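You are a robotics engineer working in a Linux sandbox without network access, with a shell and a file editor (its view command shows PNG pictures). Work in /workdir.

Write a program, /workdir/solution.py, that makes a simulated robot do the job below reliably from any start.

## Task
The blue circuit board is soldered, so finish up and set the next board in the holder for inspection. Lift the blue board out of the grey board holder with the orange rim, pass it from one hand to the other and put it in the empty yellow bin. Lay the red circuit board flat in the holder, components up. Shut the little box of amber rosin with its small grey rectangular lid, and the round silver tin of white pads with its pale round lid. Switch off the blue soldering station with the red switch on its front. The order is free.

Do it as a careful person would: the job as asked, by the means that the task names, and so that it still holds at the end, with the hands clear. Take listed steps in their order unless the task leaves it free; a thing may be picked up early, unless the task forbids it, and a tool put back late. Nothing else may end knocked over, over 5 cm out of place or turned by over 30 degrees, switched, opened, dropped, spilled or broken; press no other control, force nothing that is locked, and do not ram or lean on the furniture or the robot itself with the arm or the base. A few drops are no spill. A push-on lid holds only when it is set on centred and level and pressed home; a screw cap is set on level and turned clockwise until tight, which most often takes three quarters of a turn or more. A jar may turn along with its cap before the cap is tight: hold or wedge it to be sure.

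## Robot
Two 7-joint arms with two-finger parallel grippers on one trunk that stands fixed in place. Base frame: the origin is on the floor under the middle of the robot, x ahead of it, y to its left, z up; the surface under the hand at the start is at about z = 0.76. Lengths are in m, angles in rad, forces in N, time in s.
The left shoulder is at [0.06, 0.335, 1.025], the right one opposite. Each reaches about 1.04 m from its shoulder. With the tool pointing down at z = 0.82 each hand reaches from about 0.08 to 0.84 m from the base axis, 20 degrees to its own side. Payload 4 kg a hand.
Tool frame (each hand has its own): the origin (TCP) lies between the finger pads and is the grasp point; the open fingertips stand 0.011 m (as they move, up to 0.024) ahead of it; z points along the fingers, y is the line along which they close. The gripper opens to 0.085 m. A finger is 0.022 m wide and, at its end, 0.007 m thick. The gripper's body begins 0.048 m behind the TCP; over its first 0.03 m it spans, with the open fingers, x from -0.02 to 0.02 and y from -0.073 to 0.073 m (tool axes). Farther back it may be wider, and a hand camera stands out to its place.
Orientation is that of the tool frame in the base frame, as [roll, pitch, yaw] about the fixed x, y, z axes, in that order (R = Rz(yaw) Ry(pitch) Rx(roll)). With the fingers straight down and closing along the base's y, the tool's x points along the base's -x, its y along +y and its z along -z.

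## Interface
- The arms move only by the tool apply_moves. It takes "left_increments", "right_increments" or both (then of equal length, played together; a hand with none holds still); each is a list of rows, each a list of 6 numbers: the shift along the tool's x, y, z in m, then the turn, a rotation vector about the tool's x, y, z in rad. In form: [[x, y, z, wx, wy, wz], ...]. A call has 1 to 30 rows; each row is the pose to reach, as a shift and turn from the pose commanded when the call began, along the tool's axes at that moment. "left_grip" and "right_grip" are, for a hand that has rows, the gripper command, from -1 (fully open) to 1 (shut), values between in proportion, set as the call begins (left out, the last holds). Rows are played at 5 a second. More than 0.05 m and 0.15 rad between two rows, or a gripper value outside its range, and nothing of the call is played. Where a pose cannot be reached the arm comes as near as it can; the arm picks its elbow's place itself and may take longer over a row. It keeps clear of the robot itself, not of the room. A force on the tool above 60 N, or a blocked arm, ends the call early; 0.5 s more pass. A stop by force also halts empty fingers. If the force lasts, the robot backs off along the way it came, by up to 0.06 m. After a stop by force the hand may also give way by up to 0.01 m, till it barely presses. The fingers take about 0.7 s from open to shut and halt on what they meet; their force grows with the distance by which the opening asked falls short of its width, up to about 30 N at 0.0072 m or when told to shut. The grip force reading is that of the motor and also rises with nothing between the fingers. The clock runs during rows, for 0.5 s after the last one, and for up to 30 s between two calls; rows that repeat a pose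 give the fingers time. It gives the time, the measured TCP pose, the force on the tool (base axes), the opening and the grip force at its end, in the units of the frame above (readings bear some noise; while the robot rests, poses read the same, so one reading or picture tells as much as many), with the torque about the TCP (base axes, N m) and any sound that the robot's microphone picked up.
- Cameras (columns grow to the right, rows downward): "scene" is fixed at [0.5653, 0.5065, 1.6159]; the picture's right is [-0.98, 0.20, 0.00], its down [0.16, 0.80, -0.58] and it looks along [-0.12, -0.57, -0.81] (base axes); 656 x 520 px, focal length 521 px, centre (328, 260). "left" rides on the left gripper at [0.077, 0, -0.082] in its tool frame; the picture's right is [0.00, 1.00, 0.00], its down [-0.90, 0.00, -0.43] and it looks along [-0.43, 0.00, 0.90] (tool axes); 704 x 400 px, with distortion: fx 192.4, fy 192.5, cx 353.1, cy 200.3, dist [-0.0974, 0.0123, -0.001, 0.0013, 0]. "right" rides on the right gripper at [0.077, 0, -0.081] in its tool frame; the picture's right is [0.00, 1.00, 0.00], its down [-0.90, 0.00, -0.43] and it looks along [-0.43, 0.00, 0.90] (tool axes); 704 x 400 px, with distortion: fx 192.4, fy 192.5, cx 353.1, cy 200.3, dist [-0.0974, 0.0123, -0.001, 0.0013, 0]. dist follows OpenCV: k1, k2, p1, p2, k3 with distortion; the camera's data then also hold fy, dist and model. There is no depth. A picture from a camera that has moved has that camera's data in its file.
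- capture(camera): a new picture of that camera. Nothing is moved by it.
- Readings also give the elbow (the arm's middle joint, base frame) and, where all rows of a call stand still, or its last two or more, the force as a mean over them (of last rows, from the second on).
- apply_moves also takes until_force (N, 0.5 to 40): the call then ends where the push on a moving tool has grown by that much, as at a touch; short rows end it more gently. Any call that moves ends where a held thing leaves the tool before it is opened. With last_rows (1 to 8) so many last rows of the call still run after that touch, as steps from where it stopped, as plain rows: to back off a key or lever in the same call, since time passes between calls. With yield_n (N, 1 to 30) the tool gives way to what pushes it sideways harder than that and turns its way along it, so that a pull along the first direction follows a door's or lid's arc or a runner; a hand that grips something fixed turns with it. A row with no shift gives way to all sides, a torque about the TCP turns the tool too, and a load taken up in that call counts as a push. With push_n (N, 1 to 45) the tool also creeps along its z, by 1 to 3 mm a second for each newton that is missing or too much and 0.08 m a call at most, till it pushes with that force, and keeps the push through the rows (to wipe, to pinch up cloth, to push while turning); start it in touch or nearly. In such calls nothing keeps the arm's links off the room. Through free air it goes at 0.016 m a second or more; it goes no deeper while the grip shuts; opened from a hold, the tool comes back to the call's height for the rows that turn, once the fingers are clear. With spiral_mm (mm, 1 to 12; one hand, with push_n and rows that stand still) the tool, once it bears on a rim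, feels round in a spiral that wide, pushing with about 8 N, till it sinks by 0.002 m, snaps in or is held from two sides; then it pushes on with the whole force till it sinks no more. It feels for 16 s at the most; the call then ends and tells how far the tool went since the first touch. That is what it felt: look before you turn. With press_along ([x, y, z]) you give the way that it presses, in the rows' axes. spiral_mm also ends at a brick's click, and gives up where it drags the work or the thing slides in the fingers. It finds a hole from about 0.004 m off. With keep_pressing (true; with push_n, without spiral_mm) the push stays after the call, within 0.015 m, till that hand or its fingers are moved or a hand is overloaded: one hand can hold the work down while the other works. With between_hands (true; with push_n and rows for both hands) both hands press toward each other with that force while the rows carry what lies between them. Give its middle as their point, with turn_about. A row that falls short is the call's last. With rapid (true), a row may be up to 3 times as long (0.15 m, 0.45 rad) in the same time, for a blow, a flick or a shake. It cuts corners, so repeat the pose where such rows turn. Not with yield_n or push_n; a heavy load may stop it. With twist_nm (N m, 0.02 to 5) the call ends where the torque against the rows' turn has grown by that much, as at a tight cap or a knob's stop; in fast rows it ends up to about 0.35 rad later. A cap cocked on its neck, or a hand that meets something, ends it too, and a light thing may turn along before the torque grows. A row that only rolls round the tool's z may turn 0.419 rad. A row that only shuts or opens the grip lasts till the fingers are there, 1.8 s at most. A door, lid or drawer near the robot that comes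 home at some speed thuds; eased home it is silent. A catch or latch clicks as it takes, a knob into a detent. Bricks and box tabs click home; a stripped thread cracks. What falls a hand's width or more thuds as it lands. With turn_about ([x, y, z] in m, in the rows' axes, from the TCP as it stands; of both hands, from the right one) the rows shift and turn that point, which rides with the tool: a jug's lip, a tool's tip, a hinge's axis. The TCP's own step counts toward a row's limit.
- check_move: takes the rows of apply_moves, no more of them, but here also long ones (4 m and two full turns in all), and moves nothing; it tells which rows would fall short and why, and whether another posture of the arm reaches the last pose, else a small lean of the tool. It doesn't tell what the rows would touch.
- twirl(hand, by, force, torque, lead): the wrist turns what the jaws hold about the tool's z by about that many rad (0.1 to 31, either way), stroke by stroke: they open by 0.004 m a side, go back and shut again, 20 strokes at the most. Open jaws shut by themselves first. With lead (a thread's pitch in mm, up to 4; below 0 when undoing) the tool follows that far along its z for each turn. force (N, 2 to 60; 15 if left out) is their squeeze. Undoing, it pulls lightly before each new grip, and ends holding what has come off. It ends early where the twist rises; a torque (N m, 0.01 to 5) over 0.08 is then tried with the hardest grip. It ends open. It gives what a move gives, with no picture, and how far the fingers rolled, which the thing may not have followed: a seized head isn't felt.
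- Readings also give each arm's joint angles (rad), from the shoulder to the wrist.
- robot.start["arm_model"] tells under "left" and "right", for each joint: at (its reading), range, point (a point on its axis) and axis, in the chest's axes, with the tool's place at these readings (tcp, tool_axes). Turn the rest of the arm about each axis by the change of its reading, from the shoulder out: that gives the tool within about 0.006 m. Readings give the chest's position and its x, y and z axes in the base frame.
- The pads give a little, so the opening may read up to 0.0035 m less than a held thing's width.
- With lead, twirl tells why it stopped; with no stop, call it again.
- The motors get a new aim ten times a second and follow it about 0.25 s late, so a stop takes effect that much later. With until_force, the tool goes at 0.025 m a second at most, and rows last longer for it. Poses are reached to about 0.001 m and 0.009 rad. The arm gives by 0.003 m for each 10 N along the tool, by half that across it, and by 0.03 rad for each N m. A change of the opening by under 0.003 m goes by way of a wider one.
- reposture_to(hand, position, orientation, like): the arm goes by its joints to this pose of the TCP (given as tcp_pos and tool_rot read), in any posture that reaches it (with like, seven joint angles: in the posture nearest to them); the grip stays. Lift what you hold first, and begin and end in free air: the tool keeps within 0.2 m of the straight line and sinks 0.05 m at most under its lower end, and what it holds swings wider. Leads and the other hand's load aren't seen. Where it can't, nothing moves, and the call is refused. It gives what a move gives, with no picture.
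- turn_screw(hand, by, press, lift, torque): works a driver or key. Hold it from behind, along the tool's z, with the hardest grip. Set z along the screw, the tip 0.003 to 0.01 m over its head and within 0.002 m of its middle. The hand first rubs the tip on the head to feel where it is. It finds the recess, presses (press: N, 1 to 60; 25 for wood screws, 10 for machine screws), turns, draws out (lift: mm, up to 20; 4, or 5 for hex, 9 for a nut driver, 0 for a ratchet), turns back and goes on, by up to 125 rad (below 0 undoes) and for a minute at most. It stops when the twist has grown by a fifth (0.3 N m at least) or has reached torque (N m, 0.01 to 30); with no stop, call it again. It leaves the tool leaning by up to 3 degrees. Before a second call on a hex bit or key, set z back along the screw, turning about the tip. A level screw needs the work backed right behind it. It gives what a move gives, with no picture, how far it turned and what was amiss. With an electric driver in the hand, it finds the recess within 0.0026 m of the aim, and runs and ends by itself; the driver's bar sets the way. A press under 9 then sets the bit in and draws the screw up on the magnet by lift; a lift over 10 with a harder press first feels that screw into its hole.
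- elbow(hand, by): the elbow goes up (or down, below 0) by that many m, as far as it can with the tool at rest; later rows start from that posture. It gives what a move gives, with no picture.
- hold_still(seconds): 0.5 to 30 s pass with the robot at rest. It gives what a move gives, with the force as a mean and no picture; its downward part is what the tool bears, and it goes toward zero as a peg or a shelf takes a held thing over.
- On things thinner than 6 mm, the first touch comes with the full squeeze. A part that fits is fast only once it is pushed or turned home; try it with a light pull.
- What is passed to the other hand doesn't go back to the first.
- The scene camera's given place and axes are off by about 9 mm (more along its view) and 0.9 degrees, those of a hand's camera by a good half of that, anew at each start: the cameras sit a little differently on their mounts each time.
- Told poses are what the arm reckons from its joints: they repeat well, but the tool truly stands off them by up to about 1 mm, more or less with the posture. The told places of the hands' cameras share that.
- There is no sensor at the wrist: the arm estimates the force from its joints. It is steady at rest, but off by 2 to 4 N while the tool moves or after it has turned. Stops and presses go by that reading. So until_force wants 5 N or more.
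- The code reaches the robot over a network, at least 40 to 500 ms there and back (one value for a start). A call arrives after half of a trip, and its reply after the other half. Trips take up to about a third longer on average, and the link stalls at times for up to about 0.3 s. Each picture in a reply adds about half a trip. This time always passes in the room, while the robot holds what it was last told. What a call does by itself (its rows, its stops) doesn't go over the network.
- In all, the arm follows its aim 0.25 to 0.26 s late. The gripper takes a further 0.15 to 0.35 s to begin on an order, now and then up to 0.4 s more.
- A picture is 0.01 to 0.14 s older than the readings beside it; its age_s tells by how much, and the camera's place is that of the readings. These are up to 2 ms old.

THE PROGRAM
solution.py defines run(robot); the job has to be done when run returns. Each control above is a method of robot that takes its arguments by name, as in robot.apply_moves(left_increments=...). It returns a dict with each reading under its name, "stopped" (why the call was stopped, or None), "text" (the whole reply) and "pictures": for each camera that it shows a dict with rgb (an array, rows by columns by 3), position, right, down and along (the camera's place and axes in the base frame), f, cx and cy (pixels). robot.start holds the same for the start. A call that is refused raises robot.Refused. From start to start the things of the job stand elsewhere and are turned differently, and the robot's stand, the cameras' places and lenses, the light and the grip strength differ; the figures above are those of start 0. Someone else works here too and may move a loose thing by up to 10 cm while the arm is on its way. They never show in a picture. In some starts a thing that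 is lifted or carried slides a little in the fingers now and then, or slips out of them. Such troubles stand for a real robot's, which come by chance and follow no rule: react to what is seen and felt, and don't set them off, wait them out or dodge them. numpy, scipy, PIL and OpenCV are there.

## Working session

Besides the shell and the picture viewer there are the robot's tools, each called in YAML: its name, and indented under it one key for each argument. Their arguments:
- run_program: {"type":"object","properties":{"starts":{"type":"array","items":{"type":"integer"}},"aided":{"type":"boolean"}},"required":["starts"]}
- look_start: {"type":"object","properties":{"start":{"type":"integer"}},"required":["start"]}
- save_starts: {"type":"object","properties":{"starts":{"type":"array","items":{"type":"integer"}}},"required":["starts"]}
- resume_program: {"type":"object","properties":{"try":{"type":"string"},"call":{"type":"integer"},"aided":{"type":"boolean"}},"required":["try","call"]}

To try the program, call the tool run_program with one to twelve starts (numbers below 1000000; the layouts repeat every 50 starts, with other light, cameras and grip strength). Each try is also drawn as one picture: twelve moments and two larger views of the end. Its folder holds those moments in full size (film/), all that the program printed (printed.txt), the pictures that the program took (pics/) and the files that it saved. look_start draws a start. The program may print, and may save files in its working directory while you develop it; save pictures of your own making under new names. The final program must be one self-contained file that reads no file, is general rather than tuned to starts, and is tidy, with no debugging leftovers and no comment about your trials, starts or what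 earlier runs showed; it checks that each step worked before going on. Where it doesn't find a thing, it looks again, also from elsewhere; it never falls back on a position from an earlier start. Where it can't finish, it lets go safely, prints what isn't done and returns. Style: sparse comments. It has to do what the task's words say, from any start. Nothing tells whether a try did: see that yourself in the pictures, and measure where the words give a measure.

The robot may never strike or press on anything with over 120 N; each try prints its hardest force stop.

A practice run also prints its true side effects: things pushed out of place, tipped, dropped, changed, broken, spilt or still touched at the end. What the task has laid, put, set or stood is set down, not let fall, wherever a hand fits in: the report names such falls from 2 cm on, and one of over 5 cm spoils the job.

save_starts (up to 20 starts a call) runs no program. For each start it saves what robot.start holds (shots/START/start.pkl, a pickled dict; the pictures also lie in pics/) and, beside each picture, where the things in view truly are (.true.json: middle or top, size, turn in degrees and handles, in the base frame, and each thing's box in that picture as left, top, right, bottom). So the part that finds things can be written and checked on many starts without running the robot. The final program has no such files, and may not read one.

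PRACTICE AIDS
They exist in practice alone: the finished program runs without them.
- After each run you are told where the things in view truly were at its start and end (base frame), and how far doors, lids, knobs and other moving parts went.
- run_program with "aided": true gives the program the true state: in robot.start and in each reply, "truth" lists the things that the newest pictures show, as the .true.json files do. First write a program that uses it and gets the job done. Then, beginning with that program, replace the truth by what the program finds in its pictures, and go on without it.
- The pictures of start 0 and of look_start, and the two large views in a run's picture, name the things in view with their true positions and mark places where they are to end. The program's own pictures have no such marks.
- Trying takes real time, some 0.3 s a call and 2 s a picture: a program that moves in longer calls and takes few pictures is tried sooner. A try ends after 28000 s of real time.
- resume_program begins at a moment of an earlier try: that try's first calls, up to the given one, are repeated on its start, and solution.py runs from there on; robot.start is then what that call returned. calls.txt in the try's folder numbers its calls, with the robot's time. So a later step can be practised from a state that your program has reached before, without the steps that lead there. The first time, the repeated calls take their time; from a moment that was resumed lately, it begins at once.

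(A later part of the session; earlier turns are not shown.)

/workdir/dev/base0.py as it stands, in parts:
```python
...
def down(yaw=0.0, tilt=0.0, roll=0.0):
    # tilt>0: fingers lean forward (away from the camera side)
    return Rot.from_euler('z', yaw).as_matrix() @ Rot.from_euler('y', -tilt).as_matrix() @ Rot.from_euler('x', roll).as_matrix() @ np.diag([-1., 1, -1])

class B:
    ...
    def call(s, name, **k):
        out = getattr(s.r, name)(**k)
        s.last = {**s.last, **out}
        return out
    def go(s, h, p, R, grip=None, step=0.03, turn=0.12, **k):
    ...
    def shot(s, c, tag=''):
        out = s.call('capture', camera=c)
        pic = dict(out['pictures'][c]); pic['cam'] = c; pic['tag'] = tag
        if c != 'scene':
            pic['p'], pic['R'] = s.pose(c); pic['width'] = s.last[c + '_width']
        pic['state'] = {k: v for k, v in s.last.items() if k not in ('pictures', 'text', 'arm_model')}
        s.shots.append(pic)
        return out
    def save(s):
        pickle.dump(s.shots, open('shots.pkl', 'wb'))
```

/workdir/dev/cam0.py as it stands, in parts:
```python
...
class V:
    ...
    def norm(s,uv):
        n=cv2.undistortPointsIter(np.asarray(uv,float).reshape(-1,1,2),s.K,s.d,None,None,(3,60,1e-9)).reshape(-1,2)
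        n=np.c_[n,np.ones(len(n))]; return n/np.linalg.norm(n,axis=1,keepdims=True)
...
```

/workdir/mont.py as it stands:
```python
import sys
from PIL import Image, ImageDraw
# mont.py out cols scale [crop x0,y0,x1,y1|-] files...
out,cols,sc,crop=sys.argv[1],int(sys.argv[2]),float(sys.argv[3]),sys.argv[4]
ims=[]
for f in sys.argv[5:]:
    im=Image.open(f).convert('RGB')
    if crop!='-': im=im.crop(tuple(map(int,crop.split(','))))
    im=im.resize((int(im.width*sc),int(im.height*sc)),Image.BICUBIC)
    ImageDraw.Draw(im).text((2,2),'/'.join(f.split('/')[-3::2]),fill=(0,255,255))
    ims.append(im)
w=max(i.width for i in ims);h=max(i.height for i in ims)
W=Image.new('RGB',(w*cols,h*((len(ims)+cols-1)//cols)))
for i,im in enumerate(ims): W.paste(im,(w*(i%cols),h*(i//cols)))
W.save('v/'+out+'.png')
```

View /workdir/v/c.png

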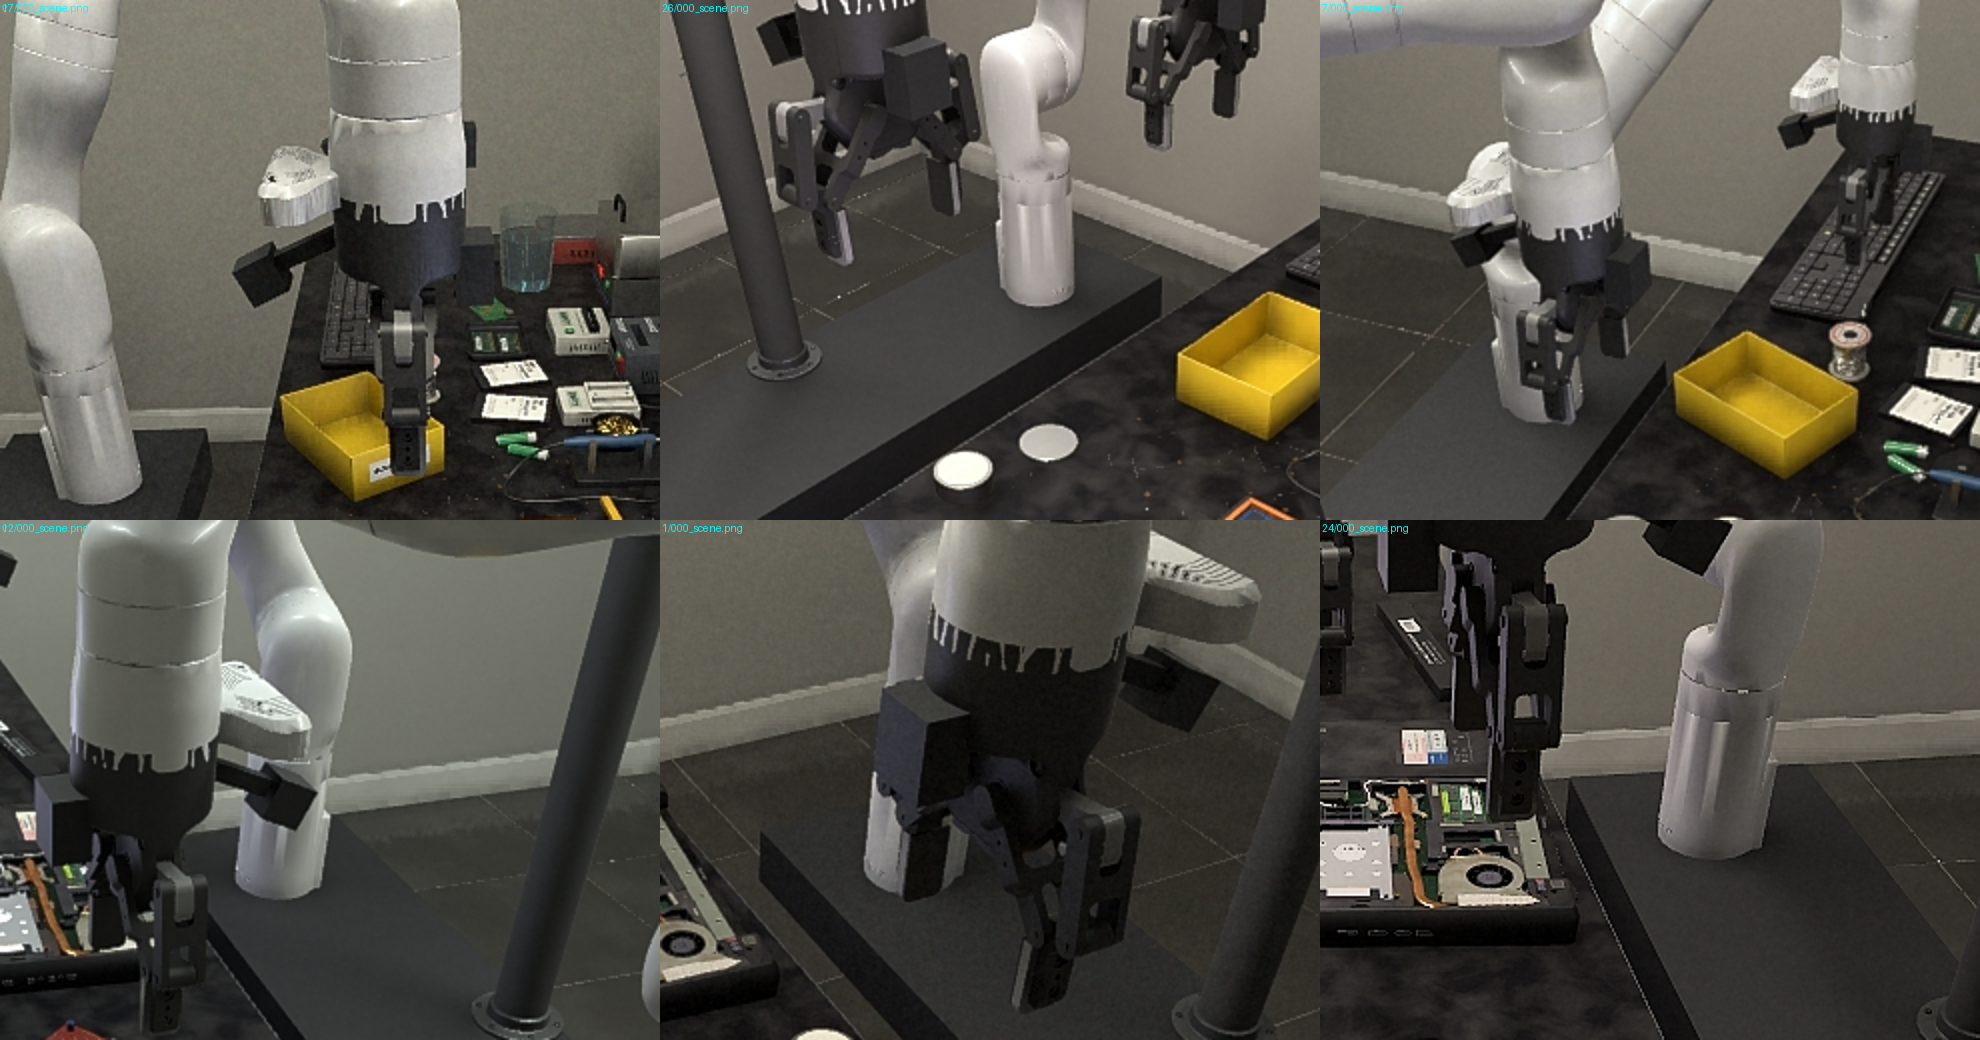

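```bash
cd /workdir; cat > dev/kin0.py <<'E'

def skew(a): return np.array([[0,-a[2],a[1]],[a[2],0,-a[0]],[-a[1],a[0],0]])
class Arm:
    def __init__(s, m, chest):
        s.at=np.array(m['at']); s.lo,s.hi=np.array(m['range']).T
        s.pt=np.array(m['point'])+chest; s.ax=np.array(m['axis']); s.ax/=np.linalg.norm(s.ax,axis=1)[:,None]
        s.tcp=np.array(m['tcp'])+chest; s.R=Rot.from_matrix(np.array(m['tool_axes']).T).as_matrix()
        s.K=[skew(a) for a in s.ax]; s.K2=[k@k for k in s.K]
    def fk(s,q):
        R=np.eye(3);t=np.zeros(3);P=[];A=[]
        for i,d in enumerate(q-s.at):
            P.append(R@s.pt[i]+t);A.append(R@s.ax[i])
            R=R@(np.eye(3)+np.sin(d)*s.K[i]+(1-np.cos(d))*s.K2[i]); t=P[-1]-R@s.pt[i]
        return R@s.tcp+t,R@s.R,np.array(P),np.array(A)
    def ik(s,p,R,q,n=80):
        q=np.array(q,float)
        for it in range(n):
            p0,R0,P,A=s.fk(q)
            e=np.r_[p-p0,0.3*Rot.from_matrix(R@R0.T).as_rotvec()]
            J=np.vstack([np.cross(A,p0-P).T,0.3*A.T]); Ji=J.T@np.linalg.inv(J@J.T+1e-4*np.eye(6))
            g=np.zeros(7); g[2]=-q[2]*0.3*(it<n-20)
            d=Ji@e+g-Ji@(J@g); q=np.clip(q+d*min(1,0.3/max(abs(d).max(),1e-9)),s.lo+.05,s.hi-.05)
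        return q,np.linalg.norm(e)
def tip(w): return 0.011+np.sqrt(0.0571**2-(w/2-0.0049)**2)-0.043
def G(w): return float(np.clip(1-2*w/0.085,-1,1))
def brief(o,h): return (o['t'],o['stopped'],o[h+'_tcp_pos'],o[h+'_tool_rot'],'F',o[h+'_ft_force'],'T',o[h+'_wrist_torque'],'w',o[h+'_width'],o[h+'_grip_force'],[l for l in o['text'].split('\n') if not l.startswith(('t:','left_','right_','chest','left joints','right joints'))])
E
cat dev/base0.py dev/kin0.py > dev/t0.py; cat >> dev/t0.py <<'E'
if __name__=='__main__':
    st=pickle.load(open('shots/0/start.pkl','rb'))
    for s in pickle.load(open('runs/003_start0/shots.pkl','rb')):
        h=s['cam']
        if h=='scene': continue
        a=Arm(st['arm_model'][h],st['chest position']); p,R,_,_=a.fk(np.array(s['state'][h+'_joint angles']))
        C=np.array([s['right'],s['down'],s['along']]).T
        print(h,((p-s['p'])*1000).round(1),Rot.from_matrix(R.T@s['R']).as_rotvec().round(4),(s['R'].T@(s['position']-s['p'])).round(4),Rot.from_matrix(s['R'].T@C).as_euler('xyz').round(4))
E
python3 dev/t0.py
cat dev/base0.py dev/kin0.py > solution.py; cat >> solution.py <<'E'
def run(robot):
    b = B(robot)
    A={h:Arm(robot.start['arm_model'][h],robot.start['chest position']) for h in ('left','right')}
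    def jump(h,p,R):
        q,e=A[h].ik(np.array(p),R,b.last[h+'_joint angles'])
        try:
            o=b.call('reposture_to',hand=h,position=list(p),orientation=Rot.from_matrix(R).as_euler('xyz').tolist(),like=q.tolist())
            print('jump',p,round(e,4),q.round(2),(np.array(o[h+'_joint angles'])-q).round(2),brief(o,h))
        except robot.Refused as x: print('refused',p,e,q.round(2),x)
    try:
        h='right'
        for p,y,t in [((0.5,-0.2,0.93),0,0),((0.5,-0.1,0.9),-0.8,0),((0.45,-0.2,0.9),-1.6,0.3),((0.42,-0.25,0.9),-2.4,0),((0.42,-0.15,0.92),-3.14,0),((0.5,-0.2,0.88),-3.14,-0.5),((0.62,-0.2,0.9),-3.14,-1.0),((0.64,-0.32,0.95),-3.14,-1.3),((0.70,-0.12,0.88),-3.14,-1.3),((0.78,-0.05,0.9),-3.0,-1.2),((0.88,-0.05,0.9),-2.9,-1.2),((0.78,-0.04,0.93),-2.9,-1.2),((0.62,-0.1,0.95),-3.0,-1.0),((0.4,-0.35,0.95),-2.4,0)]:
            if p[0]==0.5 and y==0: jump('left',(0.4,0.35,1.0),down(0.5))
            jump(h,p,down(y,t)); b.shot(h)
            if p[0]>0.8: b.shot('scene')
        h='left'
        for p,y,t in [((0.55,0.15,0.92),0,0),((0.55,0.2,0.9),0.8,0),((0.55,0.2,0.9),1.6,0.3),((0.48,0.15,0.9),2.4,0),((0.46,0.05,0.92),3.14,0),((0.56,0.1,0.88),3.14,-0.5),((0.66,0.084,0.85),3.14,-1.0),((0.68,0.084,0.82),3.14,-1.2),((0.66,0.0,0.92),2.6,-1.2),((0.74,-0.08,0.9),2.4,-1.2),((0.55,0.07,0.9),2.4,0)]:
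            jump(h,p,down(y,t)); b.shot(h)
        R=down(1.57)
        for w in (0.085,0.075,0.065,0.055,0.04,0.02,0.01,0):
            b.go(h,[0.6,-0.08,0.765+tip(w)+0.003],R,grip=G(w)); o=b.call('hold_still',seconds=0.7); print(brief(o,h))
            o=b.go(h,[0.6,-0.08,0.755+tip(w)],R,step=0.001,until_force=5); print('touch',w,o[h+'_tcp_pos'][2]-tip(o[h+'_width']),brief(o,h))
            o=b.call('hold_still',seconds=0.5); print(brief(o,h))
            o=b.call('apply_moves',left_increments=[[0]*6]*2); print(brief(o,h))
            b.go(h,[0.6,-0.08,0.775+tip(w)],R)
        for x,y in ((0.575,0.068),(0.597,0.101),(0.597,0.039),(0.545,0.07)):
            b.go(h,[x,y,0.83],R); b.go(h,[x,y,0.79+tip(0)],R); b.shot(h)
            o=b.go(h,[x,y,0.768+tip(0)],R,step=0.001,until_force=5); print('touch',x,y,o[h+'_tcp_pos'][2]-tip(o[h+'_width']),brief(o,h)); b.shot(h)
            b.go(h,[x,y,0.83],R)
    finally:
        b.save()
E
```

```text
right [ 0.6 -0.7 -0. ] [-0.0001  0.0008 -0.0012] [ 0.0772 -0.001  -0.0817] [-4.4340e-01 -1.3000e-03  1.5702e+00]
right [ 0.3 -0.   0.4] [0.0006 0.0012 0.0007] [ 0.0774 -0.0013 -0.0811] [-4.4430e-01 -8.0000e-04  1.5704e+00]
right [-0.1 -0.6 -0.1] [-0.0005 -0.0008  0.0008] [ 0.0773 -0.0012 -0.0812] [-4.4290e-01 -3.0000e-04  1.5691e+00]
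right [-0.1 -0.2 -0.7] [ 0.0005 -0.0018  0.0029] [ 0.0766 -0.0014 -0.0816] [-0.4426 -0.0016  1.5698]
right [-0.1 -0.  -0.6] [-0.0009  0.0003  0.0007] [ 0.0762 -0.0001 -0.0815] [-4.4640e-01 -3.0000e-04  1.5685e+00]
right [-0.  -0.8 -0.1] [-0.0017 -0.0001 -0.0009] [ 0.0766 -0.0003 -0.0812] [-4.4450e-01 -4.0000e-04  1.5689e+00]
left [ 0.6  1.4 -0.1] [ 0.0014 -0.0003  0.0004] [ 0.0769  0.0007 -0.0806] [-4.4470e-01 -8.0000e-04  1.5713e+00]
left [ 0.9  1.  -0.5] [ 0.0002 -0.0002  0.0008] [ 0.0766  0.0007 -0.0804] [-4.4340e-01 -1.0000e-03  1.5713e+00]
left [0.7 0.6 0.3] [0.0004 0.0006 0.0019] [ 0.0771  0.0006 -0.0808] [-4.4640e-01 -1.2000e-03  1.5687e+00]
left [ 0.   0.4 -0.4] [-0.0008 -0.002   0.0007] [ 0.0769  0.0003 -0.0809] [-4.4420e-01 -5.0000e-04  1.5709e+00]
left [0.3 0.3 0. ] [0.0005 0.0009 0.0006] [ 0.077   0.0002 -0.081 ] [-4.4450e-01 -1.3000e-03  1.5704e+00]
left [ 0.3  0.2 -0.1] [ 0.0007  0.0002 -0.0011] [ 0.077   0.0005 -0.0808] [-4.4530e-01 -9.0000e-04  1.5706e+00]
left [ 0.   0.8 -0.9] [ 0.0032 -0.0013  0.0011] [ 0.0774 -0.0006 -0.0808] [-0.4457  0.0018  1.5699]
left [ 0.3 -0.3  0. ] [-0.0006  0.0001 -0.0001] [ 0.0764  0.0002 -0.0806] [-4.4400e-01 -9.0000e-04  1.5703e+00]
left [-0.2 -0.3 -0.2] [-0.0021 -0.0018  0.0004] [ 0.076   0.0005 -0.0808] [-0.4416 -0.0017  1.5701]
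left [ 0.4 -0.3  0.3] [0.0007 0.0006 0.0009] [ 0.0759  0.     -0.0811] [-4.4380e-01 -5.0000e-04  1.5701e+00]
left [ 0.1 -0.7  0.1] [-0.0025  0.0005 -0.0004] [ 0.0765  0.0003 -0.0806] [-0.4459 -0.0024  1.5712]
left [ 0.4 -0.7  0.4] [ 0.0001  0.0012 -0.0004] [ 0.0774  0.0009 -0.0806] [-4.4530e-01 -9.0000e-04  1.5703e+00]
```

run_program:
  starts: [0]
  aided: true

```text
start 0: the program ran to its end; ended at 185 s after 124 calls; force stops 0; side effects: none; picture: runs/004_start0/film.png
truly, at the start (base frame, m): blue power board middle [0.58, 0.07, 0.779], turned -90.0 degrees; yellow parts bin middle [0.324, 0.282, 0.79], turned 0.0 degrees; salvaged circuit board middle [0.366, -0.043, 0.765], turned 174.0 degrees; board holder bed top [0.58, 0.07, 0.774], turned -90.0 degrees; rosin box middle [0.562, -0.375, 0.766], turned 11.0 degrees; alcohol pad tin middle [0.448, 0.087, 0.771], turned 40.0 degrees; soldering station switch middle [0.743, 0.084, 0.803], turned to 12.0 degrees (shut -12.0, open 12.0); laptop fan wheel middle [0.349, -0.254, 0.785], turned to 0.0 degrees (shut 0.0, open 360.0); battery lock slider middle [0.309, -0.231, 0.791], slid to 0.0 (shut 0.0, open 0.003); card reader middle [0.526, -0.19, 0.764], turned 77.0 degrees; drive caddy middle [0.466, -0.294, 0.785], turned -96.0 degrees; dust brush middle [0.524, 0.008, 0.765], turned 90.0 degrees; alcohol tin lid middle [0.32, 0.07, 0.761], turned -90.0 degrees; board holder middle [0.58, 0.07, 0.77], turned -90.0 degrees; rosin box lid middle [0.59, -0.28, 0.762], turned -90.0 degrees; iron cord middle [0.62, 0.195, 0.771]
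truly, at the end (base frame, m): blue power board middle [0.581, 0.07, 0.779], turned -90.0 degrees; yellow parts bin middle [0.324, 0.282, 0.79], turned 0.0 degrees; salvaged circuit board middle [0.366, -0.043, 0.765], turned 174.0 degrees; board holder bed top [0.58, 0.07, 0.774], turned -90.0 degrees; rosin box middle [0.562, -0.375, 0.766], turned 11.0 degrees; alcohol pad tin middle [0.448, 0.087, 0.771], turned 40.0 degrees; soldering station switch middle [0.743, 0.084, 0.803], turned to 12.0 degrees (shut -12.0, open 12.0); board holder middle [0.58, 0.07, 0.77], turned -90.0 degrees; dust brush middle [0.524, 0.008, 0.765], turned 90.0 degrees; paste spreader middle [0.66, 0.13, 0.764], turned -82.0 degrees; cross screwdriver middle [0.683, 0.06, 0.768], turned 82.0 degrees; iron cord middle [0.62, 0.195, 0.771]; memory module middle [0.354, -0.391, 0.786], turned -96.0 degrees; laptop middle [0.383, -0.384, 0.78], turned -96.0 degrees; memory module middle [0.344, -0.39, 0.782], turned -96.0 degrees; drive caddy middle [0.466, -0.294, 0.785], turned -96.0 degrees
truly, parts that move: soldering station switch turns from -12 (shut) to 12 (open) degrees: 12 at the start, 12 to 12 on the way, 12 at the end; laptop fan wheel turns from 0 (shut) to 360 (open) degrees: 0 at the start, 0 to 0 on the way, 0 at the end; battery lock slider slides from 0 (shut) to 3 (open) mm: 0 at the start, 0 to 0 on the way, 0 at the end; pad minus key slides from 0 (shut) to 3 (open) mm: -0 at the start, -0 to -0 on the way, -0 at the end; pad plus key slides from 0 (shut) to 3 (open) mm: -0 at the start, -0 to -0 on the way, -0 at the end; laptop lid turns from 0 (shut) to 130 (open) degrees: -0 at the start, -0 to -0 on the way, -0 at the end; monitor panel turns from 0 (shut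) to 15 (open) degrees: -0 at the start, -0 to -0 on the way, -0 at the end; iron heat dial turns from -120 (shut) to 120 (open) degrees: -120 at the start, -120 to -120 on the way, -120 at the end

left t 172.4 err mm [ 0.5  0.2 -0.2] rot [ 0.0016 -0.      0.0026] None [0.5, 0.8, -0.3] w 0.0 q [0.393, 0.925, -0.216, 1.129, 0.192, 1.108, 0.958] []
left t 173.2 err mm [-0.9 -0.9  0.5] rot [ 0.0036 -0.      0.0006] None [-0.6, -0.5, 0.9] w 0.0 q [0.396, 0.942, -0.215, 1.145, 0.195, 1.077, 0.953] []
left t 177.0 err mm [-0.7 -0.2 13.3] rot [ 0.0036 -0.      0.0006] stopped in row 15 (left hand): the force on the tool changed by as much as was asked; the commanded pose now lies on the row's line, as far along as the tool got [0.0, 0.5, -0.5] w 0.0 q [0.394, 0.953, -0.213, 1.154, 0.197, 1.058, 0.951] []
touch 0.597 0.039 0.7813106336825589 (177.0, "stopped in row 15 (left hand): the force on the tool changed by as much as was asked; the commanded pose now lies on the row's line, as far along as the tool got", [0.5963, 0.0388, 0.8062], [3.138, 0.0, -1.571], 'F', [0.0, 0.5, -0.5], 'T', [-0.14, -0.08, -0.05], 'w', 0.0, 22.6, ["stopped in row 15 (left hand): the force on the tool changed by as much as was asked; the commanded pose now lies on the row's line, as far along as the tool got"])
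left t 177.9 err mm [ 0.3 -0.1 -1.5] rot [-0.0056 -0.002   0.0006] None [-0.2, 0.1, -1.8] w 0.0 q [0.394, 0.922, -0.218, 1.141, 0.195, 1.093, 0.953] []
left t 179.2 err mm [ 0.2 -0.1  1.9] rot [ 0.0016 -0.      0.0026] None [0.9, 0.8, -0.3] w 0.0 q [0.363, 0.796, -0.229, 1.408, 0.197, 0.962, 0.932] []
left t 180.0 err mm [-0.1  0.1  0.2] rot [ 0.0016  0.     -0.0074] None [0.8, 0.8, -1.6] w 0.0 q [0.363, 0.819, -0.225, 1.424, 0.206, 0.925, 0.935] []
left t 183.8 err mm [-0.3  0.5 10. ] rot [ 0.0016 -0.      0.0026] stopped in row 15 (left hand): the force on the tool changed by as much as was asked; the commanded pose now lies on the row's line, as far along as the tool got [0.1, 0.9, 1.0] w 0.0 q [0.365, 0.836, -0.22, 1.433, 0.208, 0.897, 0.925] []
touch 0.545 0.07 0.7780106336825588 (183.8, "stopped in row 15 (left hand): the force on the tool changed by as much as was asked; the commanded pose now lies on the row's line, as far along as the tool got", [0.5447, 0.0705, 0.8029], [3.14, 0.0, -1.569], 'F', [0.1, 0.9, 1.0], 'T', [-0.26, -0.23, 0.05], 'w', 0.0, 21.7, ["stopped in row 15 (left hand): the force on the tool changed by as much as was asked; the commanded pose now lies on the row's line, as far along as the tool got"])
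left t 184.8 err mm [ 0.  -0.5 -0.4] rot [ 0.0016 -0.      0.0026] None [0.0, 0.1, 0.4] w 0.0 q [0.361, 0.798, -0.23, 1.41, 0.199, 0.956, 0.929] []
```

```bash
cd /workdir; grep -v "^left t" runs/004_start0/printed.txt | sed 's/stopped in row \([0-9]*\)[^"]*"/stop\1"/g' | cut -c1-260
```

```text
jump (0.4, 0.35, 1.0) 0.0 [-0.06  0.13 -0.    1.87 -0.    1.14  2.7 ] [-0.01 -0.   -0.01  0.   -0.   -0.    0.  ] (2.3, None, [0.3997, 0.3505, 1.0002], [-3.138, 0.0, -2.639], 'F', [0.5, -1.0, 1.4], 'T', [0.0, 0.19, -0.08], 'w', 0.0853, 0.1, [])
jump (0.5, -0.2, 0.93) 0.0 [ 0.28  0.47 -0.    1.64  0.    1.03  2.86] [-0.03  0.   -0.04 -0.    0.03  0.   -0.02] (4.8, None, [0.5004, -0.2003, 0.9297], [-3.138, 0.0, -3.14], 'F', [-1.0, 1.3, -0.6], 'T', [-0.15, -0.08, -0.02], 'w', 0.0853, 0.0, [])
jump (0.5, -0.1, 0.9) 0.0 [ 0.48  0.58  0.    1.55 -0.    1.01  1.86] [ 0.01  0.    0.01 -0.01 -0.01  0.01  0.01] (8.6, None, [0.5002, -0.1002, 0.9001], [-3.138, 0.0, 2.344], 'F', [-0.7, 0.0, 1.6], 'T', [0.13, -0.22, 0.09], 'w', 0.0853, 0.1, [])
jump (0.45, -0.2, 0.9) 0.0 [0.51 0.51 0.   1.74 0.29 1.07 0.87] [ 0.  0.  0. -0.  0. -0.  0.] (12.5, None, [0.4505, -0.1996, 0.9001], [-3.141, 0.302, 1.546], 'F', [-0.5, 0.0, 0.4], 'T', [-0.1, 0.01, 0.01], 'w', 0.0853, 0.1, [])
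jump (0.42, -0.25, 0.9) 0.0 [ 0.22  0.33  0.    1.98 -0.    0.83  0.53] [-0.01  0.   -0.01  0.   -0.   -0.    0.  ] (14.4, None, [0.4201, -0.2506, 0.8995], [-3.14, -0.002, 0.738], 'F', [-0.2, 0.5, 0.4], 'T', [-0.22, 0.03, 0.06], 'w', 0.0853, 0.1, [])
jump (0.42, -0.15, 0.92) 0.0 [ 0.46  0.37  0.    1.85 -0.    0.93 -0.46] [ 0.01 -0.    0.01  0.   -0.   -0.    0.01] (18.3, None, [0.4199, -0.1502, 0.9201], [3.141, -0.002, 0.004], 'F', [0.1, 0.6, 2.2], 'T', [-0.25, -0.13, 0.22], 'w', 0.0853, 0.1, [])
jump (0.5, -0.2, 0.88) 0.0 [ 0.43  0.37  0.02  2.21  1.08  0.21 -1.44] [ 0.02 -0.    0.02 -0.   -0.01 -0.    0.  ] (22.3, None, [0.4999, -0.1999, 0.8805], [3.138, -0.501, -0.002], 'F', [0.6, 1.7, 1.3], 'T', [-0.36, 0.06, -0.19], 'w', 0.0853, 0.0, [])
jump (0.62, -0.2, 0.9) 0.0 [ 0.41  0.61  0.    2.26 -0.5  -0.75  0.15] [ 0.02 -0.    0.03 -0.    0.02  0.01 -0.02] (27.7, None, [0.6202, -0.1999, 0.8996], [3.138, -0.996, 0.009], 'F', [0.6, 2.5, 2.8], 'T', [-0.35, 0.39, -0.4], 'w', 0.0853, 0.1, [])
jump (0.64, -0.32, 0.95) 0.0 [ 0.03  0.7   0.    2.41 -0.03 -1.26  0.  ] [-0.    0.    0.   -0.    0.01 -0.   -0.01] (30.2, None, [0.6399, -0.3205, 0.9502], [-3.131, -1.302, -0.009], 'F', [-0.4, 3.9, 2.5], 'T', [-0.34, 0.36, -0.78], 'w', 0.0853, 0.0, [])
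jump (0.7, -0.12, 0.88) 0.0 [ 0.55  0.94 -0.    2.01 -0.58 -1.14  0.11] [-0.    0.   -0.   -0.    0.   -0.    0.01] (32.9, None, [0.7003, -0.12, 0.8798], [3.121, -1.3, 0.024], 'F', [-1.4, 3.7, 1.7], 'T', [-0.3, 0.15, -0.63], 'w', 0.0853, 0.0, [])
jump (0.78, -0.05, 0.9) 0.0 [ 0.5   0.91 -0.    1.68 -0.53 -0.71  0.28] [-0.    0.    0.   -0.   -0.   -0.01 -0.  ] (35.1, None, [0.7802, -0.05, 0.8998], [-3.138, -1.203, 0.136], 'F', [1.1, 3.6, 2.6], 'T', [-0.32, 0.22, -0.7], 'w', 0.0853, 0.0, [])
jump (0.88, -0.05, 0.9) 0.0 [ 0.37  1.04 -0.    1.34 -0.28 -0.45  0.21] [-0.    0.   -0.   -0.   -0.01 -0.    0.01] (37.0, None, [0.8801, -0.0504, 0.8992], [3.14, -1.199, 0.239], 'F', [2.2, 3.1, 0.5], 'T', [-0.21, 0.09, -0.49], 'w', 0.0853, 0.1, [])
jump (0.78, -0.04, 0.93) 0.0 [ 0.46  0.85 -0.    1.7  -0.36 -0.63  0.21] [-0.  0. -0. -0. -0.  0. -0.] (39.0, None, [0.7803, -0.0401, 0.93], [-3.136, -1.201, 0.235], 'F', [-0.1, 3.1, 2.1], 'T', [-0.08, 0.21, -0.61], 'w', 0.0853, 0.0, [])
jump (0.62, -0.1, 0.95) 0.0 [ 0.57  0.51  0.    2.12 -0.7  -0.56  0.38] [ 0.01  0.    0.01  0.    0.02 -0.   -0.02] (41.1, None, [0.6192, -0.1004, 0.9493], [3.141, -1.0, 0.143], 'F', [-1.2, 3.7, 1.8], 'T', [-0.37, 0.08, -0.47], 'w', 0.0853, 0.1, [])
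jump (0.4, -0.35, 0.95) 0.0 [-0.06  0.19  0.    1.98 -0.    0.97  0.8 ] [-0.   -0.   -0.    0.   -0.   -0.    0.01] (46.5, None, [0.4, -0.35, 0.95], [-3.14, -0.003, 0.74], 'F', [0.3, 0.5, 0.6], 'T', [-0.03, -0.01, -0.04], 'w', 0.0853, 0.1, [])
jump (0.55, 0.15, 0.92) 0.0 [ 0.35  0.61 -0.    1.43 -0.    1.11  2.79] [-0.02  0.   -0.04 -0.    0.03  0.   -0.02] (48.8, None, [0.5505, 0.1498, 0.9195], [3.138, 0.002, 3.14], 'F', [0.1, 0.7, 0.8], 'T', [-0.36, 0.03, 0.03], 'w', 0.0853, 0.0, [])
jump (0.55, 0.2, 0.9) 0.0 [ 0.26  0.6   0.    1.51 -0.    1.03  2.08] [-0.02  0.   -0.03 -0.    0.02  0.   -0.01] (51.8, None, [0.5496, 0.2007, 0.8995], [3.14, -0.002, -2.342], 'F', [0.5, -0.1, 0.9], 'T', [0.0, 0.57, 0.09], 'w', 0.0853, 0.0, [])
jump (0.55, 0.2, 0.9) 0.0 [0.42 0.69 0.   1.4  0.29 1.2  1.  ] [ 0.01 -0.    0.01  0.   -0.01 -0.    0.01] (55.9, None, [0.5495, 0.2001, 0.8999], [-3.14, 0.3, -1.543], 'F', [0.6, 0.7, 1.7], 'T', [-0.41, 0.73, 0.2], 'w', 0.0853, 0.0, [])
jump (0.48, 0.15, 0.9) 0.0 [ 0.4   0.5   0.    1.7  -0.    0.94  0.34] [ 0.01 -0.    0.02  0.01 -0.01 -0.01  0.01] (58.8, None, [0.4798, 0.15, 0.9004], [-3.14, -0.005, -0.74], 'F', [1.1, 0.0, 2.4], 'T', [-0.12, 0.82, 0.21], 'w', 0.0853, 0.1, [])
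jump (0.46, 0.05, 0.92) 0.0 [ 0.61  0.54  0.    1.56 -0.    1.05 -0.61] [ 0.  0. -0.  0.  0. -0.  0.] (62.5, None, [0.4598, 0.0501, 0.9199], [-3.142, -0.002, -0.007], 'F', [1.8, -1.4, 3.5], 'T', [0.13, 1.12, 0.16], 'w', 0.0853, 0.0, [])
jump (0.56, 0.1, 0.88) 0.0 [ 0.58  0.53  0.    1.89  0.75  0.39 -1.23] [ 0.01 -0.    0.02 -0.   -0.03 -0.    0.02] (65.5, None, [0.5599, 0.0998, 0.8799], [3.14, -0.499, 0.003], 'F', [0.4, -1.3, 2.1], 'T', [-0.04, 1.04, 0.3], 'w', 0.0853, 0.0, [])
jump (0.66, 0.084, 0.85) 0.0 [ 0.63  0.82  0.01  1.96 -0.82 -0.72  0.31] [ 0.02 -0.    0.03  0.    0.01  0.02 -0.03] (71.0, None, [0.6596, 0.084, 0.8504], [3.136, -1.0, 0.002], 'F', [1.0, -1.6, 1.9], 'T', [0.21, 1.12, 0.41], 'w', 0.0853, 0.1, [])
jump (0.68, 0.084, 0.82) 0.0 [ 0.63  1.03  0.    1.95 -0.68 -1.07  0.11] [ 0.02 -0.    0.03 -0.   -0.    0.02 -0.02] (73.0, None, [0.6795, 0.0838, 0.8197], [3.139, -1.199, 0.002], 'F', [-0.9, -0.9, 1.7], 'T', [-0.06, 1.04, 0.54], 'w', 0.0853, 0.1, [])
jump (0.66, 0.0, 0.92) 0.0 [ 0.47  0.76 -0.    2.04  0.09 -0.86 -0.03] [-0.    0.   -0.   -0.   -0.01 -0.    0.01] (76.1, None, [0.6603, -0.0001, 0.9198], [-3.138, -1.201, -0.541], 'F', [1.0, -1.7, 1.7], 'T', [0.14, 1.06, 0.22], 'w', 0.0853, 0.0, [])
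jump (0.74, -0.08, 0.9) 0.0 [ 0.43  0.94 -0.    1.61  0.49 -0.65 -0.29] [-0.02  0.   -0.02 -0.   -0.    0.    0.02] (78.5, None, [0.7402, -0.0798, 0.8995], [-3.141, -1.201, -0.743], 'F', [0.8, -2.0, 2.2], 'T', [0.28, 1.16, 0.29], 'w', 0.0853, 0.0, [])
jump (0.55, 0.07, 0.9) 0.0 [ 0.49  0.7  -0.    1.32  0.    1.12  0.26] [-0.   -0.   -0.01  0.01  0.01 -0.01 -0.  ] (84.5, None, [0.5501, 0.0701, 0.9], [-3.138, -0.003, -0.743], 'F', [2.3, -1.6, 1.5], 'T', [0.19, 1.04, 0.27], 'w', 0.0853, 0.1, [])
(88.0, None, [0.5995, -0.0801, 0.7794], [3.134, 0.0, -1.571], 'F', [2.0, -1.2, 2.6], 'T', [-0.1, 0.9, 0.09], 'w', 0.0853, 0.0, [])
touch 0.085 0.760159044128311 (91.2, "stop13", [0.5999, -0.08, 0.771], [-3.14, -0.002, -1.571], 'F', [-0.5, 0.6, 0.5], 'T', [0.16, -0.02, 0.04], 'w', 0.0853, 0.0, ["stop13"])
(92.3, None, [0.6, -0.0801, 0.771], [-3.14, -0.002, -1.571], 'F', [-0.7, 0.5, 0.1], 'T', [0.21, -0.06, 0.01], 'w', 0.0853, 0.1, [])
(93.3, None, [0.6, -0.0801, 0.771], [-3.14, -0.002, -1.571], 'F', [-0.7, 0.4, 0.1], 'T', [0.2, -0.07, 0.04], 'w', 0.0853, 0.2, [])
(96.7, None, [0.6001, -0.081, 0.784], [3.141, 0.0, -1.571], 'F', [-2.0, 1.4, 0.2], 'T', [-0.09, -0.17, -0.03], 'w', 0.0753, 0.0, [])
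touch 0.075 0.760030952441688 (100.3, "stop15", [0.6005, -0.0802, 0.7747], [3.141, 0.0, -1.571], 'F', [0.3, -0.9, 0.9], 'T', [0.18, -0.13, 0.05], 'w', 0.0756, 1.0, ["stop15"])
(101.5, None, [0.6005, -0.0802, 0.7747], [3.141, 0.0, -1.571], 'F', [0.1, -0.7, 0.5], 'T', [0.2, -0.16, 0.04], 'w', 0.0753, 0.1, [])
(102.5, None, [0.6005, -0.0803, 0.7747], [3.141, 0.0, -1.571], 'F', [0.2, -0.4, 0.5], 'T', [0.13, -0.12, 0.04], 'w', 0.0753, 0.0, [])
(105.8, None, [0.6001, -0.0806, 0.7861], [3.141, 0.0, -1.571], 'F', [0.4, -1.7, 0.0], 'T', [0.34, -0.06, 0.18], 'w', 0.0651, 0.2, [])
touch 0.065 0.7598411419265813 (109.5, "stop14", [0.6002, -0.0806, 0.7778], [3.141, 0.0, -1.571], 'F', [0.7, 1.0, 0.2], 'T', [-0.24, 0.01, -0.15], 'w', 0.0651, 0.8, ["stop14"])
(110.6, None, [0.6003, -0.0806, 0.7778], [3.141, 0.0, -1.571], 'F', [0.6, 1.0, -0.2], 'T', [-0.2, -0.02, -0.16], 'w', 0.0651, 0.3, [])
(111.6, None, [0.6003, -0.0806, 0.7778], [3.141, 0.0, -1.571], 'F', [0.7, 1.1, -0.2], 'T', [-0.25, -0.02, -0.15], 'w', 0.0651, 0.3, [])
(115.0, None, [0.6007, -0.0801, 0.7902], [3.141, 0.0, -1.571], 'F', [1.1, 1.6, -1.6], 'T', [-0.2, 0.15, 0.08], 'w', 0.0552, 0.1, [])
touch 0.055 0.759806107226128 (118.5, "stop15", [0.6001, -0.08, 0.7802], [3.141, 0.0, -1.571], 'F', [-0.7, -0.1, 1.2], 'T', [-0.12, -0.25, -0.09], 'w', 0.0552, 0.1, ["stop15"])
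(119.6, None, [0.6002, -0.0801, 0.7802], [3.141, 0.0, -1.571], 'F', [-0.4, -0.1, 0.9], 'T', [-0.19, -0.24, -0.11], 'w', 0.0552, 0.0, [])
(120.6, None, [0.6002, -0.0801, 0.7802], [3.141, 0.0, -1.571], 'F', [-0.6, -0.3, 0.7], 'T', [-0.15, -0.27, -0.12], 'w', 0.0552, 0.1, [])
(124.2, None, [0.5997, -0.0804, 0.7901], [3.14, 0.002, -1.571], 'F', [-0.4, -1.5, 1.1], 'T', [0.04, -0.17, -0.2], 'w', 0.0403, 0.1, [])
touch 0.04 0.759674119725351 (127.4, "stop13", [0.5999, -0.0797, 0.7827], [3.14, 0.002, -1.571], 'F', [-0.5, 1.4, 1.2], 'T', [-0.02, 0.08, 0.12], 'w', 0.0403, 0.1, ["stop13"])
(128.5, None, [0.6, -0.0799, 0.7826], [-3.142, 0.002, -1.571], 'F', [-0.2, 1.0, 0.5], 'T', [0.0, 0.07, 0.08], 'w', 0.0403, 0.1, [])
(129.5, None, [0.6, -0.0799, 0.7826], [-3.142, 0.002, -1.571], 'F', [-0.1, 0.9, 0.4], 'T', [0.03, 0.1, 0.09], 'w', 0.0403, 0.0, [])
(132.9, None, [0.6004, -0.0799, 0.7939], [3.14, 0.002, -1.571], 'F', [-0.6, 0.3, -0.4], 'T', [-0.1, 0.07, 0.11], 'w', 0.0205, 0.2, [])
touch 0.02 0.759532720304203 (136.8, "stop15", [0.6005, -0.0797, 0.7844], [3.138, -0.007, -1.571], 'F', [0.2, 0.7, 0.2], 'T', [0.0, -0.02, -0.07], 'w', 0.0201, 0.1, ["stop15"])
(137.9, None, [0.6006, -0.0798, 0.7844], [3.138, -0.007, -1.571], 'F', [0.5, 0.3, -0.4], 'T', [-0.01, -0.02, -0.12], 'w', 0.0205, 0.0, [])
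(138.9, None, [0.6006, -0.0798, 0.7844], [3.138, -0.007, -1.571], 'F', [0.8, 0.3, -0.3], 'T', [-0.03, 0.04, -0.14], 'w', 0.0205, 0.0, [])
(142.3, None, [0.6004, -0.0806, 0.7939], [-3.141, 0.002, -1.571], 'F', [0.3, 1.0, 0.8], 'T', [-0.03, -0.09, -0.05], 'w', 0.0105, 0.0, [])
touch 0.01 0.7596010726895854 (145.6, "stop14", [0.6009, -0.0803, 0.7847], [3.14, 0.002, -1.571], 'F', [-0.1, 0.5, 0.4], 'T', [-0.06, 0.07, -0.02], 'w', 0.0105, 0.1, ["stop14"])
(146.7, None, [0.6009, -0.0804, 0.7847], [-3.141, 0.002, -1.571], 'F', [-0.1, 0.3, 0.0], 'T', [-0.08, 0.06, -0.03], 'w', 0.0105, 0.1, [])
(147.7, None, [0.6009, -0.0804, 0.7847], [-3.141, 0.002, -1.571], 'F', [-0.2, 0.4, -0.2], 'T', [-0.13, 0.06, -0.03], 'w', 0.0105, 0.0, [])
(151.1, None, [0.5998, -0.0799, 0.7935], [3.14, 0.002, -1.57], 'F', [-0.2, -0.8, -1.0], 'T', [-0.01, 0.08, -0.07], 'w', 0.0, 22.2, [])
touch 0 0.7594106336825589 (154.5, "stop14", [0.5997, -0.0804, 0.7843], [-3.136, 0.002, -1.57], 'F', [-0.8, 1.0, 1.3], 'T', [-0.08, -0.08, 0.12], 'w', 0.0, 22.2, ["stop14"])
(155.6, None, [0.5998, -0.0805, 0.7843], [-3.135, 0.0, -1.571], 'F', [-0.3, 1.0, 0.7], 'T', [-0.12, -0.01, 0.12], 'w', 0.0, 22.5, [])
(156.6, None, [0.5998, -0.0805, 0.7843], [-3.135, 0.0, -1.571], 'F', [-0.2, 0.9, 0.8], 'T', [-0.1, -0.02, 0.08], 'w', 0.0, 21.9, [])
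touch 0.575 0.068 0.7755106336825589 (164.3, "stop18", [0.575, 0.0678, 0.8004], [3.14, 0.003, -1.571], 'F', [-2.1, -0.8, 0.9], 'T', [0.28, -0.21, -0.02], 'w', 0.0, 20.0, ["stop18"])
touch 0.597 0.101 0.784110633682559 (170.2, "stop12", [0.5966, 0.1019, 0.809], [3.138, -0.003, -1.573], 'F', [0.1, 0.0, 0.7], 'T', [-0.09, 0.03, 0.1], 'w', 0.0, 22.7, ["stop12"])
touch 0.597 0.039 0.7813106336825589 (177.0, "stop15", [0.5963, 0.0388, 0.8062], [3.138, 0.0, -1.571], 'F', [0.0, 0.5, -0.5], 'T', [-0.14, -0.08, -0.05], 'w', 0.0, 22.6, ["stop15"])
touch 0.545 0.07 0.7780106336825588 (183.8, "stop15", [0.5447, 0.0705, 0.8029], [3.14, 0.0, -1.569], 'F', [0.1, 0.9, 1.0], 'T', [-0.26, -0.23, 0.05], 'w', 0.0, 21.7, ["stop15"])
```

```bash
cd /workdir; time python3 dev/ba0.py runs/004_start0; ls runs/004_start0/pics/*.png | tr '\n' ' '; P=runs/004_start0/pics; F=($(ls $P/*right.png)); L=($(ls $P/*left.png)); python3 mont.py a 2 1.4 - ${F[7]} ${F[8]} ${F[9]} ${F[10]} ${F[11]} ${L[10]}
```

```text
n 1809 med 0.20261986655249353 x [ 2.24  1.92  8.52 -3.26  2.69  1.25] sd [0.08 0.08 0.09 0.41 0.27 0.21]
[ 0  0  0  0  2  3 12 36 39 27 22 13  2  7 28 33 11 11 20 13]
n 1809 med 0.19204161387058186 x [ 1.72  1.67  8.39 -2.55  1.56  1.23  1.59 -7.35 -3.09] sd [0.13 0.14 0.2  0.67 0.36 0.21 1.69 1.45 2.03]
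[ 0  0  0  0  4  3 11 45 38 24 18 15  4  8 40 20 11 12 21 14]
n 1074 med 0.16259560311070598 x [-0.25 -2.23  5.34 -5.86 -2.8  -0.04] sd [0.1  0.16 0.23 0.64 0.29 0.25]
[ 0  0  0  1  2  0  5  9  9 11  5  4  6 18 19 20  6  6  2  6]
n 1074 med 0.15824519566425452 x [-0.68 -2.18  5.42 -6.78 -3.74 -0.13 -0.45 -5.77  2.29] sd [0.23 0.26 0.59 1.01 0.51 0.25 3.5  2.74 2.91]
[ 0  1  0  1  1  2  5  7  9 11  5  4  6 14 20 23  6  7  1  7]
runs/004_start0/pics/000_left.png runs/004_start0/pics/000_right.png runs/004_start0/pics/000_scene.png runs/004_start0/pics/003_right.png runs/004_start0/pics/006_right.png runs/004_start0/pics/008_right.png runs/004_start0/pics/011_right.png runs/004_start0/pics/013_right.png runs/004_start0/pics/016_right.png runs/004_start0/pics/019_right.png runs/004_start0/pics/021_right.png runs/004_start0/pics/024_right.png runs/004_start0/pics/026_right.png runs/004_start0/pics/028_right.png runs/004_start0/pics/029_scene.png runs/004_start0/pics/031_right.png runs/004_start0/pics/033_right.png runs/004_start0/pics/036_right.png runs/004_start0/pics/038_left.png runs/004_start0/pics/041_left.png runs/004_start0/pics/043_left.png runs/004_start0/pics/046_left.png runs/004_start0/pics/048_left.png runs/004_start0/pics/051_left.png runs/004_start0/pics/054_left.png runs/004_start0/pics/056_left.png runs/004_start0/pics/059_left.png runs/004_start0/pics/061_left.png runs/004_start0/pics/064_left.png runs/004_start0/pics/124_left.png runs/004_start0/pics/127_left.png runs/004_start0/pics/131_left.png runs/004_start0/pics/133_left.png runs/004_start0/pics/138_left.png runs/004_start0/pics/140_left.png runs/004_start0/pics/144_left.png runs/004_start0/pics/147_left.png 
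real	0m11.595s
user	0m15.478s
sys	0m0.959s
```

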